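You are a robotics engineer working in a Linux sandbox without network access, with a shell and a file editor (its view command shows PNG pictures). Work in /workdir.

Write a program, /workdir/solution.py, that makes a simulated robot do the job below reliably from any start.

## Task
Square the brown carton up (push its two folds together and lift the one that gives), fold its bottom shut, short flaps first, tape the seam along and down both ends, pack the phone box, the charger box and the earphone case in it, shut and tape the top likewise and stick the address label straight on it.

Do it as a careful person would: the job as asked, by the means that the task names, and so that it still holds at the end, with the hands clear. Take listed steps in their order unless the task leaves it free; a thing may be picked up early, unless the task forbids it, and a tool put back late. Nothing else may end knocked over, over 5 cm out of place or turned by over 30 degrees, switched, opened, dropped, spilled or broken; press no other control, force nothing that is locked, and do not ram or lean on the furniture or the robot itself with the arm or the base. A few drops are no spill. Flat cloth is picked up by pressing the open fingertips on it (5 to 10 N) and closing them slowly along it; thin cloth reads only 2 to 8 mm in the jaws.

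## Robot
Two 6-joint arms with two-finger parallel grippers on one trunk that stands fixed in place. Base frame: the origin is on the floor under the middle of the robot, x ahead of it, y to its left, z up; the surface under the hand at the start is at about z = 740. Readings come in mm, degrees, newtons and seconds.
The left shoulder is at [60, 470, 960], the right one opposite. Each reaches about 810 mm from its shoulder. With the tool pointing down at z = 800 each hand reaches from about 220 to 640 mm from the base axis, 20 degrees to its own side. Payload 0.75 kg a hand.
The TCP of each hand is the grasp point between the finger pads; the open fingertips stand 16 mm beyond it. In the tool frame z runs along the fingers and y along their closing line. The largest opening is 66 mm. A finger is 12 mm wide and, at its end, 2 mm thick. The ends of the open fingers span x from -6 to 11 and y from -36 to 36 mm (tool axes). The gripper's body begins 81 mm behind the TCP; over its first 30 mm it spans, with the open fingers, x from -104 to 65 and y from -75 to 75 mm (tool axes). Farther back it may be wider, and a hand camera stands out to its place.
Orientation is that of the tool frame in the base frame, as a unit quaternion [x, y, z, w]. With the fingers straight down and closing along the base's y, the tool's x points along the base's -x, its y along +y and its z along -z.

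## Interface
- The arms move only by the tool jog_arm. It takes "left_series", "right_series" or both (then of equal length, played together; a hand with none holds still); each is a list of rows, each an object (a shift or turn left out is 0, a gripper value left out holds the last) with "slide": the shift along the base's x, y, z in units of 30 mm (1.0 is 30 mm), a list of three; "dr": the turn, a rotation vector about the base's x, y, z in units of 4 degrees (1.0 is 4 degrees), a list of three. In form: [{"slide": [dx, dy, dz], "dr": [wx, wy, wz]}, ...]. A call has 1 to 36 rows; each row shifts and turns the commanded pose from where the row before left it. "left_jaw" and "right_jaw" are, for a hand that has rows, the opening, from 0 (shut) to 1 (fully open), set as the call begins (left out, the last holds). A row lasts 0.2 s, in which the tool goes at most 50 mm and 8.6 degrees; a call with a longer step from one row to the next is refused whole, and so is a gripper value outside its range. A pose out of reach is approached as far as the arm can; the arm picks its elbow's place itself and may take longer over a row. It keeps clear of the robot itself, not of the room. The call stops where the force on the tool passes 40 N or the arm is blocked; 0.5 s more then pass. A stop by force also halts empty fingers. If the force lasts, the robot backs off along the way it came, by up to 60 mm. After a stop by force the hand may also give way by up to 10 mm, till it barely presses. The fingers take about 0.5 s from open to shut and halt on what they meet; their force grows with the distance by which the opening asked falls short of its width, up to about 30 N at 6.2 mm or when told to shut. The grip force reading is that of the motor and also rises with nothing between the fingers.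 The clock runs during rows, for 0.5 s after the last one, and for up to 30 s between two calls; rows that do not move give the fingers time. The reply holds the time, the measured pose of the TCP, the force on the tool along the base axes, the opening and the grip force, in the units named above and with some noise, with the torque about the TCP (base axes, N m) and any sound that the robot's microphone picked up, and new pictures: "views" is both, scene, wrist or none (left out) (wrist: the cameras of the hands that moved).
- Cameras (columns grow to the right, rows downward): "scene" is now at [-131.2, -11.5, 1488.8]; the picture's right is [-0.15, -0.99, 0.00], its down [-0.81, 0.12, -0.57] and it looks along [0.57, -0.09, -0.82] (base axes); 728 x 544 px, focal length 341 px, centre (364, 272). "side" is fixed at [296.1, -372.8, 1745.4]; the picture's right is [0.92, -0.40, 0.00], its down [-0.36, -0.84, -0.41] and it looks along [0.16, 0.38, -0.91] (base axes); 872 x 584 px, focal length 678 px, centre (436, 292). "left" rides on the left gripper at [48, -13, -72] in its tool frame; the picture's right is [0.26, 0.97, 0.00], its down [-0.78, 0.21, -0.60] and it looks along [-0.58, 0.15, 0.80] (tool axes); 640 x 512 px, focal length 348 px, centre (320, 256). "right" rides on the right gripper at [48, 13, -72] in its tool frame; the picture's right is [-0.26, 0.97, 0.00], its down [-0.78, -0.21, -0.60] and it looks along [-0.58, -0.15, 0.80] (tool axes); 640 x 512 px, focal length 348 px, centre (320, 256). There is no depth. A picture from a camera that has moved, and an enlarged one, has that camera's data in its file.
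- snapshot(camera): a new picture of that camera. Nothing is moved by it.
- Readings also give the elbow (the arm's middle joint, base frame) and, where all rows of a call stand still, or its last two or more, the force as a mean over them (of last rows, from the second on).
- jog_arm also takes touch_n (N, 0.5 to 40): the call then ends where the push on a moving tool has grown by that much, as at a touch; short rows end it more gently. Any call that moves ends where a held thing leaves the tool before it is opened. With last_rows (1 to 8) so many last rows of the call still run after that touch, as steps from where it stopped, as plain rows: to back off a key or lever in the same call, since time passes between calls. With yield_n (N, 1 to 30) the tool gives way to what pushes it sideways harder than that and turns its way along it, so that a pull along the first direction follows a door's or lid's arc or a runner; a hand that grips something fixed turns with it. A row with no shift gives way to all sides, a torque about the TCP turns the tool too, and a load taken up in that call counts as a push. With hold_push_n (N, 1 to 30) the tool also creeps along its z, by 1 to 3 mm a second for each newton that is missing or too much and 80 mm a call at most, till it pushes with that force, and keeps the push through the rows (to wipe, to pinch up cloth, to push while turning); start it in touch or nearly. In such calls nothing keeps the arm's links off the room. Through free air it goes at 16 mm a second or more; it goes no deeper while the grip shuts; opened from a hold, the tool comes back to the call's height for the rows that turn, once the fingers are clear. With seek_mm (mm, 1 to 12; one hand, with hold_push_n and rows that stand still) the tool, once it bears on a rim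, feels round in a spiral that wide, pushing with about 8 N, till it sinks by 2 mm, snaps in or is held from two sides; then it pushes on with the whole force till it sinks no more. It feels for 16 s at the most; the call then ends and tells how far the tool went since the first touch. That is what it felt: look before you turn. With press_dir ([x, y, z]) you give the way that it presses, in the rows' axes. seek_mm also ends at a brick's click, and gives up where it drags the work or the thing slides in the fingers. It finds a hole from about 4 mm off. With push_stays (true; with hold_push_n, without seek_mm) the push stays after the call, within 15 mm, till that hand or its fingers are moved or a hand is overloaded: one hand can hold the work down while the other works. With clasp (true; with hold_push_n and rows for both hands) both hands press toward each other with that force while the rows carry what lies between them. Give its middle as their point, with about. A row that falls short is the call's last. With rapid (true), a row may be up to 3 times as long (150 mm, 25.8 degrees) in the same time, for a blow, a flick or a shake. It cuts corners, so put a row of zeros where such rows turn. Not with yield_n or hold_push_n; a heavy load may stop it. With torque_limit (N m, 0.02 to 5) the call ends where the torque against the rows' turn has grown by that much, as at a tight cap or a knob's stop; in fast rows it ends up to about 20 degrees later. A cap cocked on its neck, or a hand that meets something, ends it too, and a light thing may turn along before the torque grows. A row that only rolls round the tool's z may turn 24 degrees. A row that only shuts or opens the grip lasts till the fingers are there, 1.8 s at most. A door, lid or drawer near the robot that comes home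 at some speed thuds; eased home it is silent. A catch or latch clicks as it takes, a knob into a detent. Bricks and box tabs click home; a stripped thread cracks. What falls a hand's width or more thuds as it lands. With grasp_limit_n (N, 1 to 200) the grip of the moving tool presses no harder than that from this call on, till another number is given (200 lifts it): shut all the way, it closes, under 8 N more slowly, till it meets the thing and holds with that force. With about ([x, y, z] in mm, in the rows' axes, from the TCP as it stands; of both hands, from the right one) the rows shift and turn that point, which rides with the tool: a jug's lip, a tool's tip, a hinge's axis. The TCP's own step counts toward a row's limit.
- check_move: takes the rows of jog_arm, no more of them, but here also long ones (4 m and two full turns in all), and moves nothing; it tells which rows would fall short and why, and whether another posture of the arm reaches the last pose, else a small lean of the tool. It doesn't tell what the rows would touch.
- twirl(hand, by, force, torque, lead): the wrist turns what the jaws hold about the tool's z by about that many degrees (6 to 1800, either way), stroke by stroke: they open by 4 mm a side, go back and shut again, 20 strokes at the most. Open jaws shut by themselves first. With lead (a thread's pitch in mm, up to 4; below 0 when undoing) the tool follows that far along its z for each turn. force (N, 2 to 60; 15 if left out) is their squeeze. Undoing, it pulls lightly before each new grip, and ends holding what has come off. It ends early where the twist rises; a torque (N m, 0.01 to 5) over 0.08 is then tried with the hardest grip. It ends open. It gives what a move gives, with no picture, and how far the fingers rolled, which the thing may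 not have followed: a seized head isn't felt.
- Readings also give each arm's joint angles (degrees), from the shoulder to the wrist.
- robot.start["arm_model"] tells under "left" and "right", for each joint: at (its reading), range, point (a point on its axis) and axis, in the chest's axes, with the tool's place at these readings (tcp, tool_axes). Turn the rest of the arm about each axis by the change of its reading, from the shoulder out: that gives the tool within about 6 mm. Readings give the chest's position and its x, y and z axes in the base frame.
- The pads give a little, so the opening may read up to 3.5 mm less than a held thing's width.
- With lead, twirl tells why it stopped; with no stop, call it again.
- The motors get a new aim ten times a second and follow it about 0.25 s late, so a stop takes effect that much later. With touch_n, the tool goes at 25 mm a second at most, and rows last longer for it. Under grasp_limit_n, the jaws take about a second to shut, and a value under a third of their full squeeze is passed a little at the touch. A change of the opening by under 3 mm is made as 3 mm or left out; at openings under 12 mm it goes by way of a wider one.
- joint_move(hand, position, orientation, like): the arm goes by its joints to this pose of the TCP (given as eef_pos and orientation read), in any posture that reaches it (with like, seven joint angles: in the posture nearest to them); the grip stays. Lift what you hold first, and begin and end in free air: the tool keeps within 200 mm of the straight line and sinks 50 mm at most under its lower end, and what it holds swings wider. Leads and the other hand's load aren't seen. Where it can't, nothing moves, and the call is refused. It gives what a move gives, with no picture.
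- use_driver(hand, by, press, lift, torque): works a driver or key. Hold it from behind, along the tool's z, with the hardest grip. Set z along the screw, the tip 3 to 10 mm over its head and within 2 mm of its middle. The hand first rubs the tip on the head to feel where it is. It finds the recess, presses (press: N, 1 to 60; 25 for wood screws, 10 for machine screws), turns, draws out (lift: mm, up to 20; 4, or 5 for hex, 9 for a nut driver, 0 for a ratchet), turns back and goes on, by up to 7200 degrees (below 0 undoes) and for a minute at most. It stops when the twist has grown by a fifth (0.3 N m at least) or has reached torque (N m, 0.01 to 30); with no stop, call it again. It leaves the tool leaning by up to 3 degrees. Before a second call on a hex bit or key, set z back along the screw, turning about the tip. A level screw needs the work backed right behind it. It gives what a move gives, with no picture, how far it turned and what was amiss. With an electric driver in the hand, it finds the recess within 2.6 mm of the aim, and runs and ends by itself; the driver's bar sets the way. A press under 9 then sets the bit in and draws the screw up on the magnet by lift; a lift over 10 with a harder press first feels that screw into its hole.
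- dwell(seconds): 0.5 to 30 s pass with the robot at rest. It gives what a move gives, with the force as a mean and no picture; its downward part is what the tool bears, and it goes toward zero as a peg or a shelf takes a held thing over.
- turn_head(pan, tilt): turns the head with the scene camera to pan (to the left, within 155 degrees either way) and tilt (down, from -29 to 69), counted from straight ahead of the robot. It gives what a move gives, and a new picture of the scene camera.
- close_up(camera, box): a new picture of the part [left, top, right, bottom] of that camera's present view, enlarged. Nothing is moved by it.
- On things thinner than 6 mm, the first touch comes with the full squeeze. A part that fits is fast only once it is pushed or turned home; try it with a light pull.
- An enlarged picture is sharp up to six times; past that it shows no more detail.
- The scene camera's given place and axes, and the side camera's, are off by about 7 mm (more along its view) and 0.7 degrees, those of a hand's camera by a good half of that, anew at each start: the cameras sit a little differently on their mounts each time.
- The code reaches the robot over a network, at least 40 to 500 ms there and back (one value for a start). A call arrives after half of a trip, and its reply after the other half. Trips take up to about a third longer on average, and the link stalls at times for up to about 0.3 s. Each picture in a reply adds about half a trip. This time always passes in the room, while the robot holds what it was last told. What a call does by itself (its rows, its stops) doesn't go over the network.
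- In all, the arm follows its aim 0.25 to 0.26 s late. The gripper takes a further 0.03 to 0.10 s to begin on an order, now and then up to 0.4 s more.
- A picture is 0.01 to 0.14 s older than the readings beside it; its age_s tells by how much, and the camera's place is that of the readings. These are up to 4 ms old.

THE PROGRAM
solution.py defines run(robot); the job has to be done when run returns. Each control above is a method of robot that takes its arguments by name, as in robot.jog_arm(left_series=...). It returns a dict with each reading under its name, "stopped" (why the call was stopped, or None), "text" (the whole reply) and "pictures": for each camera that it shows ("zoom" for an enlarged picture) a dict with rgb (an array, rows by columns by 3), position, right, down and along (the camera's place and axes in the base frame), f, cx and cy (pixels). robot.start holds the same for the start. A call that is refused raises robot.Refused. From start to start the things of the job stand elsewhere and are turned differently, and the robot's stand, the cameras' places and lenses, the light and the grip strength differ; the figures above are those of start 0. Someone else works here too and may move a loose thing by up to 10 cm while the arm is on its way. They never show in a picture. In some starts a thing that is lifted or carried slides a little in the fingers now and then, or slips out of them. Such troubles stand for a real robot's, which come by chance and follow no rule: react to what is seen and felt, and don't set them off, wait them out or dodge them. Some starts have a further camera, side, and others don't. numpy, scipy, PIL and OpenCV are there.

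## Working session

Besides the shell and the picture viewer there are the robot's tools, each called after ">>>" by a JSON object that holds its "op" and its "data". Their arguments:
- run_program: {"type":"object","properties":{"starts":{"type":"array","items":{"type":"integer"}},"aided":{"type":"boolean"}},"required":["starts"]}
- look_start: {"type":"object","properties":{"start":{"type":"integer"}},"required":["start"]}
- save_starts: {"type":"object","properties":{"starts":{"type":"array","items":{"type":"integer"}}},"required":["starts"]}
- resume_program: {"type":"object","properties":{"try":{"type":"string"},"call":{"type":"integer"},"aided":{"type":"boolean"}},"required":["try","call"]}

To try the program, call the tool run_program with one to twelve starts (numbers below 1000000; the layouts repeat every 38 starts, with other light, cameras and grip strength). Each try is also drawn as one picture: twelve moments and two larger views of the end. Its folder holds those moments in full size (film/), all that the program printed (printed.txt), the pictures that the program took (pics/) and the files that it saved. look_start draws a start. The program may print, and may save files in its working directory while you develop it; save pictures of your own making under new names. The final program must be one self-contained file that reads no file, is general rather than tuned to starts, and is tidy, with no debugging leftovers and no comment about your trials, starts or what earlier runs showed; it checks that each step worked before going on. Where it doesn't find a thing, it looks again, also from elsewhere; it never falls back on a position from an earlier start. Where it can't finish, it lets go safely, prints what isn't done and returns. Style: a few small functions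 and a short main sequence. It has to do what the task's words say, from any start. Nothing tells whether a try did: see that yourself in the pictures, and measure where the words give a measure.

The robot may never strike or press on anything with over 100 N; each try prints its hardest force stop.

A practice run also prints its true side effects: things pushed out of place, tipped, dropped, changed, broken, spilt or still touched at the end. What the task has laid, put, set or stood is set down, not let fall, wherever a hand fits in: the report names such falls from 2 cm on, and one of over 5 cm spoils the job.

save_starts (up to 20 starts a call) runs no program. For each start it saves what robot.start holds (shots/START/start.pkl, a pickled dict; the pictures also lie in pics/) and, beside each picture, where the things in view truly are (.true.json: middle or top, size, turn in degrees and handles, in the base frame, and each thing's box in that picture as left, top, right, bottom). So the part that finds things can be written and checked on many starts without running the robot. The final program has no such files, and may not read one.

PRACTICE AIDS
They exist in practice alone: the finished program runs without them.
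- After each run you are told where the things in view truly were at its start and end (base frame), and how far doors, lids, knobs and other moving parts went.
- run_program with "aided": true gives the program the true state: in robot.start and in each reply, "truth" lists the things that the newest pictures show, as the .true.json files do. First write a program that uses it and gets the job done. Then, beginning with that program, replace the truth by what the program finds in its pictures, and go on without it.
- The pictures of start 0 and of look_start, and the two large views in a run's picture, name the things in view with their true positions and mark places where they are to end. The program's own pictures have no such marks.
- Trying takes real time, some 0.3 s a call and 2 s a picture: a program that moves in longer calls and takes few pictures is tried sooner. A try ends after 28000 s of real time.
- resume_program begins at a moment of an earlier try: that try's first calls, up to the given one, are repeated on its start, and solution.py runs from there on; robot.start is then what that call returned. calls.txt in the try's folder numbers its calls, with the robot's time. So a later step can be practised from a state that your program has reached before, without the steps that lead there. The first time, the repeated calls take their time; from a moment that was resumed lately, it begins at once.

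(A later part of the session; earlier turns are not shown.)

```bash
cd /workdir && cp tmp/solution_165.py solution.py && for d in runs/165_start*; do cmp solution.py $d/solution.py || echo DIFF $d; done; python3 -c "
import solution; print('imports; run:', callable(solution.run))"; echo "leftovers:"; grep -nE "truth|open\(|pickle|DRY|dev_|\bpr\(|rig\.show|imwrite|np\.load|np\.save" solution.py; echo "prints:"; grep -n "print(" solution.py; grep -E "^(import|from) " solution.py | tr '\n' ';'; echo
```

```text
imports; run: True
leftovers:
1344:def squeeze_open(rig, tube):
1421:        squeeze_open(rig, scene.tube)
2126:def way_into_the_open(scene):
2143:        shift = part * way_into_the_open(scene) - aside * way
2165:    scene, gun, shift = rig.scene, rig.scene.gun, way_into_the_open(rig.scene)
prints:
2571:            print(f'Trouble: {trouble}')
2592:            print('Not done: ' + ', '.join(list(STEPS)[done:]))
2594:    print('The carton is packed, taped and labelled.')
import math;from collections import namedtuple;from contextlib import suppress;from functools import cache, cached_property, lru_cache, partial;from itertools import combinations, islice, product;import cv2;import numpy as np;from scipy.spatial.transform import Rotation;
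```

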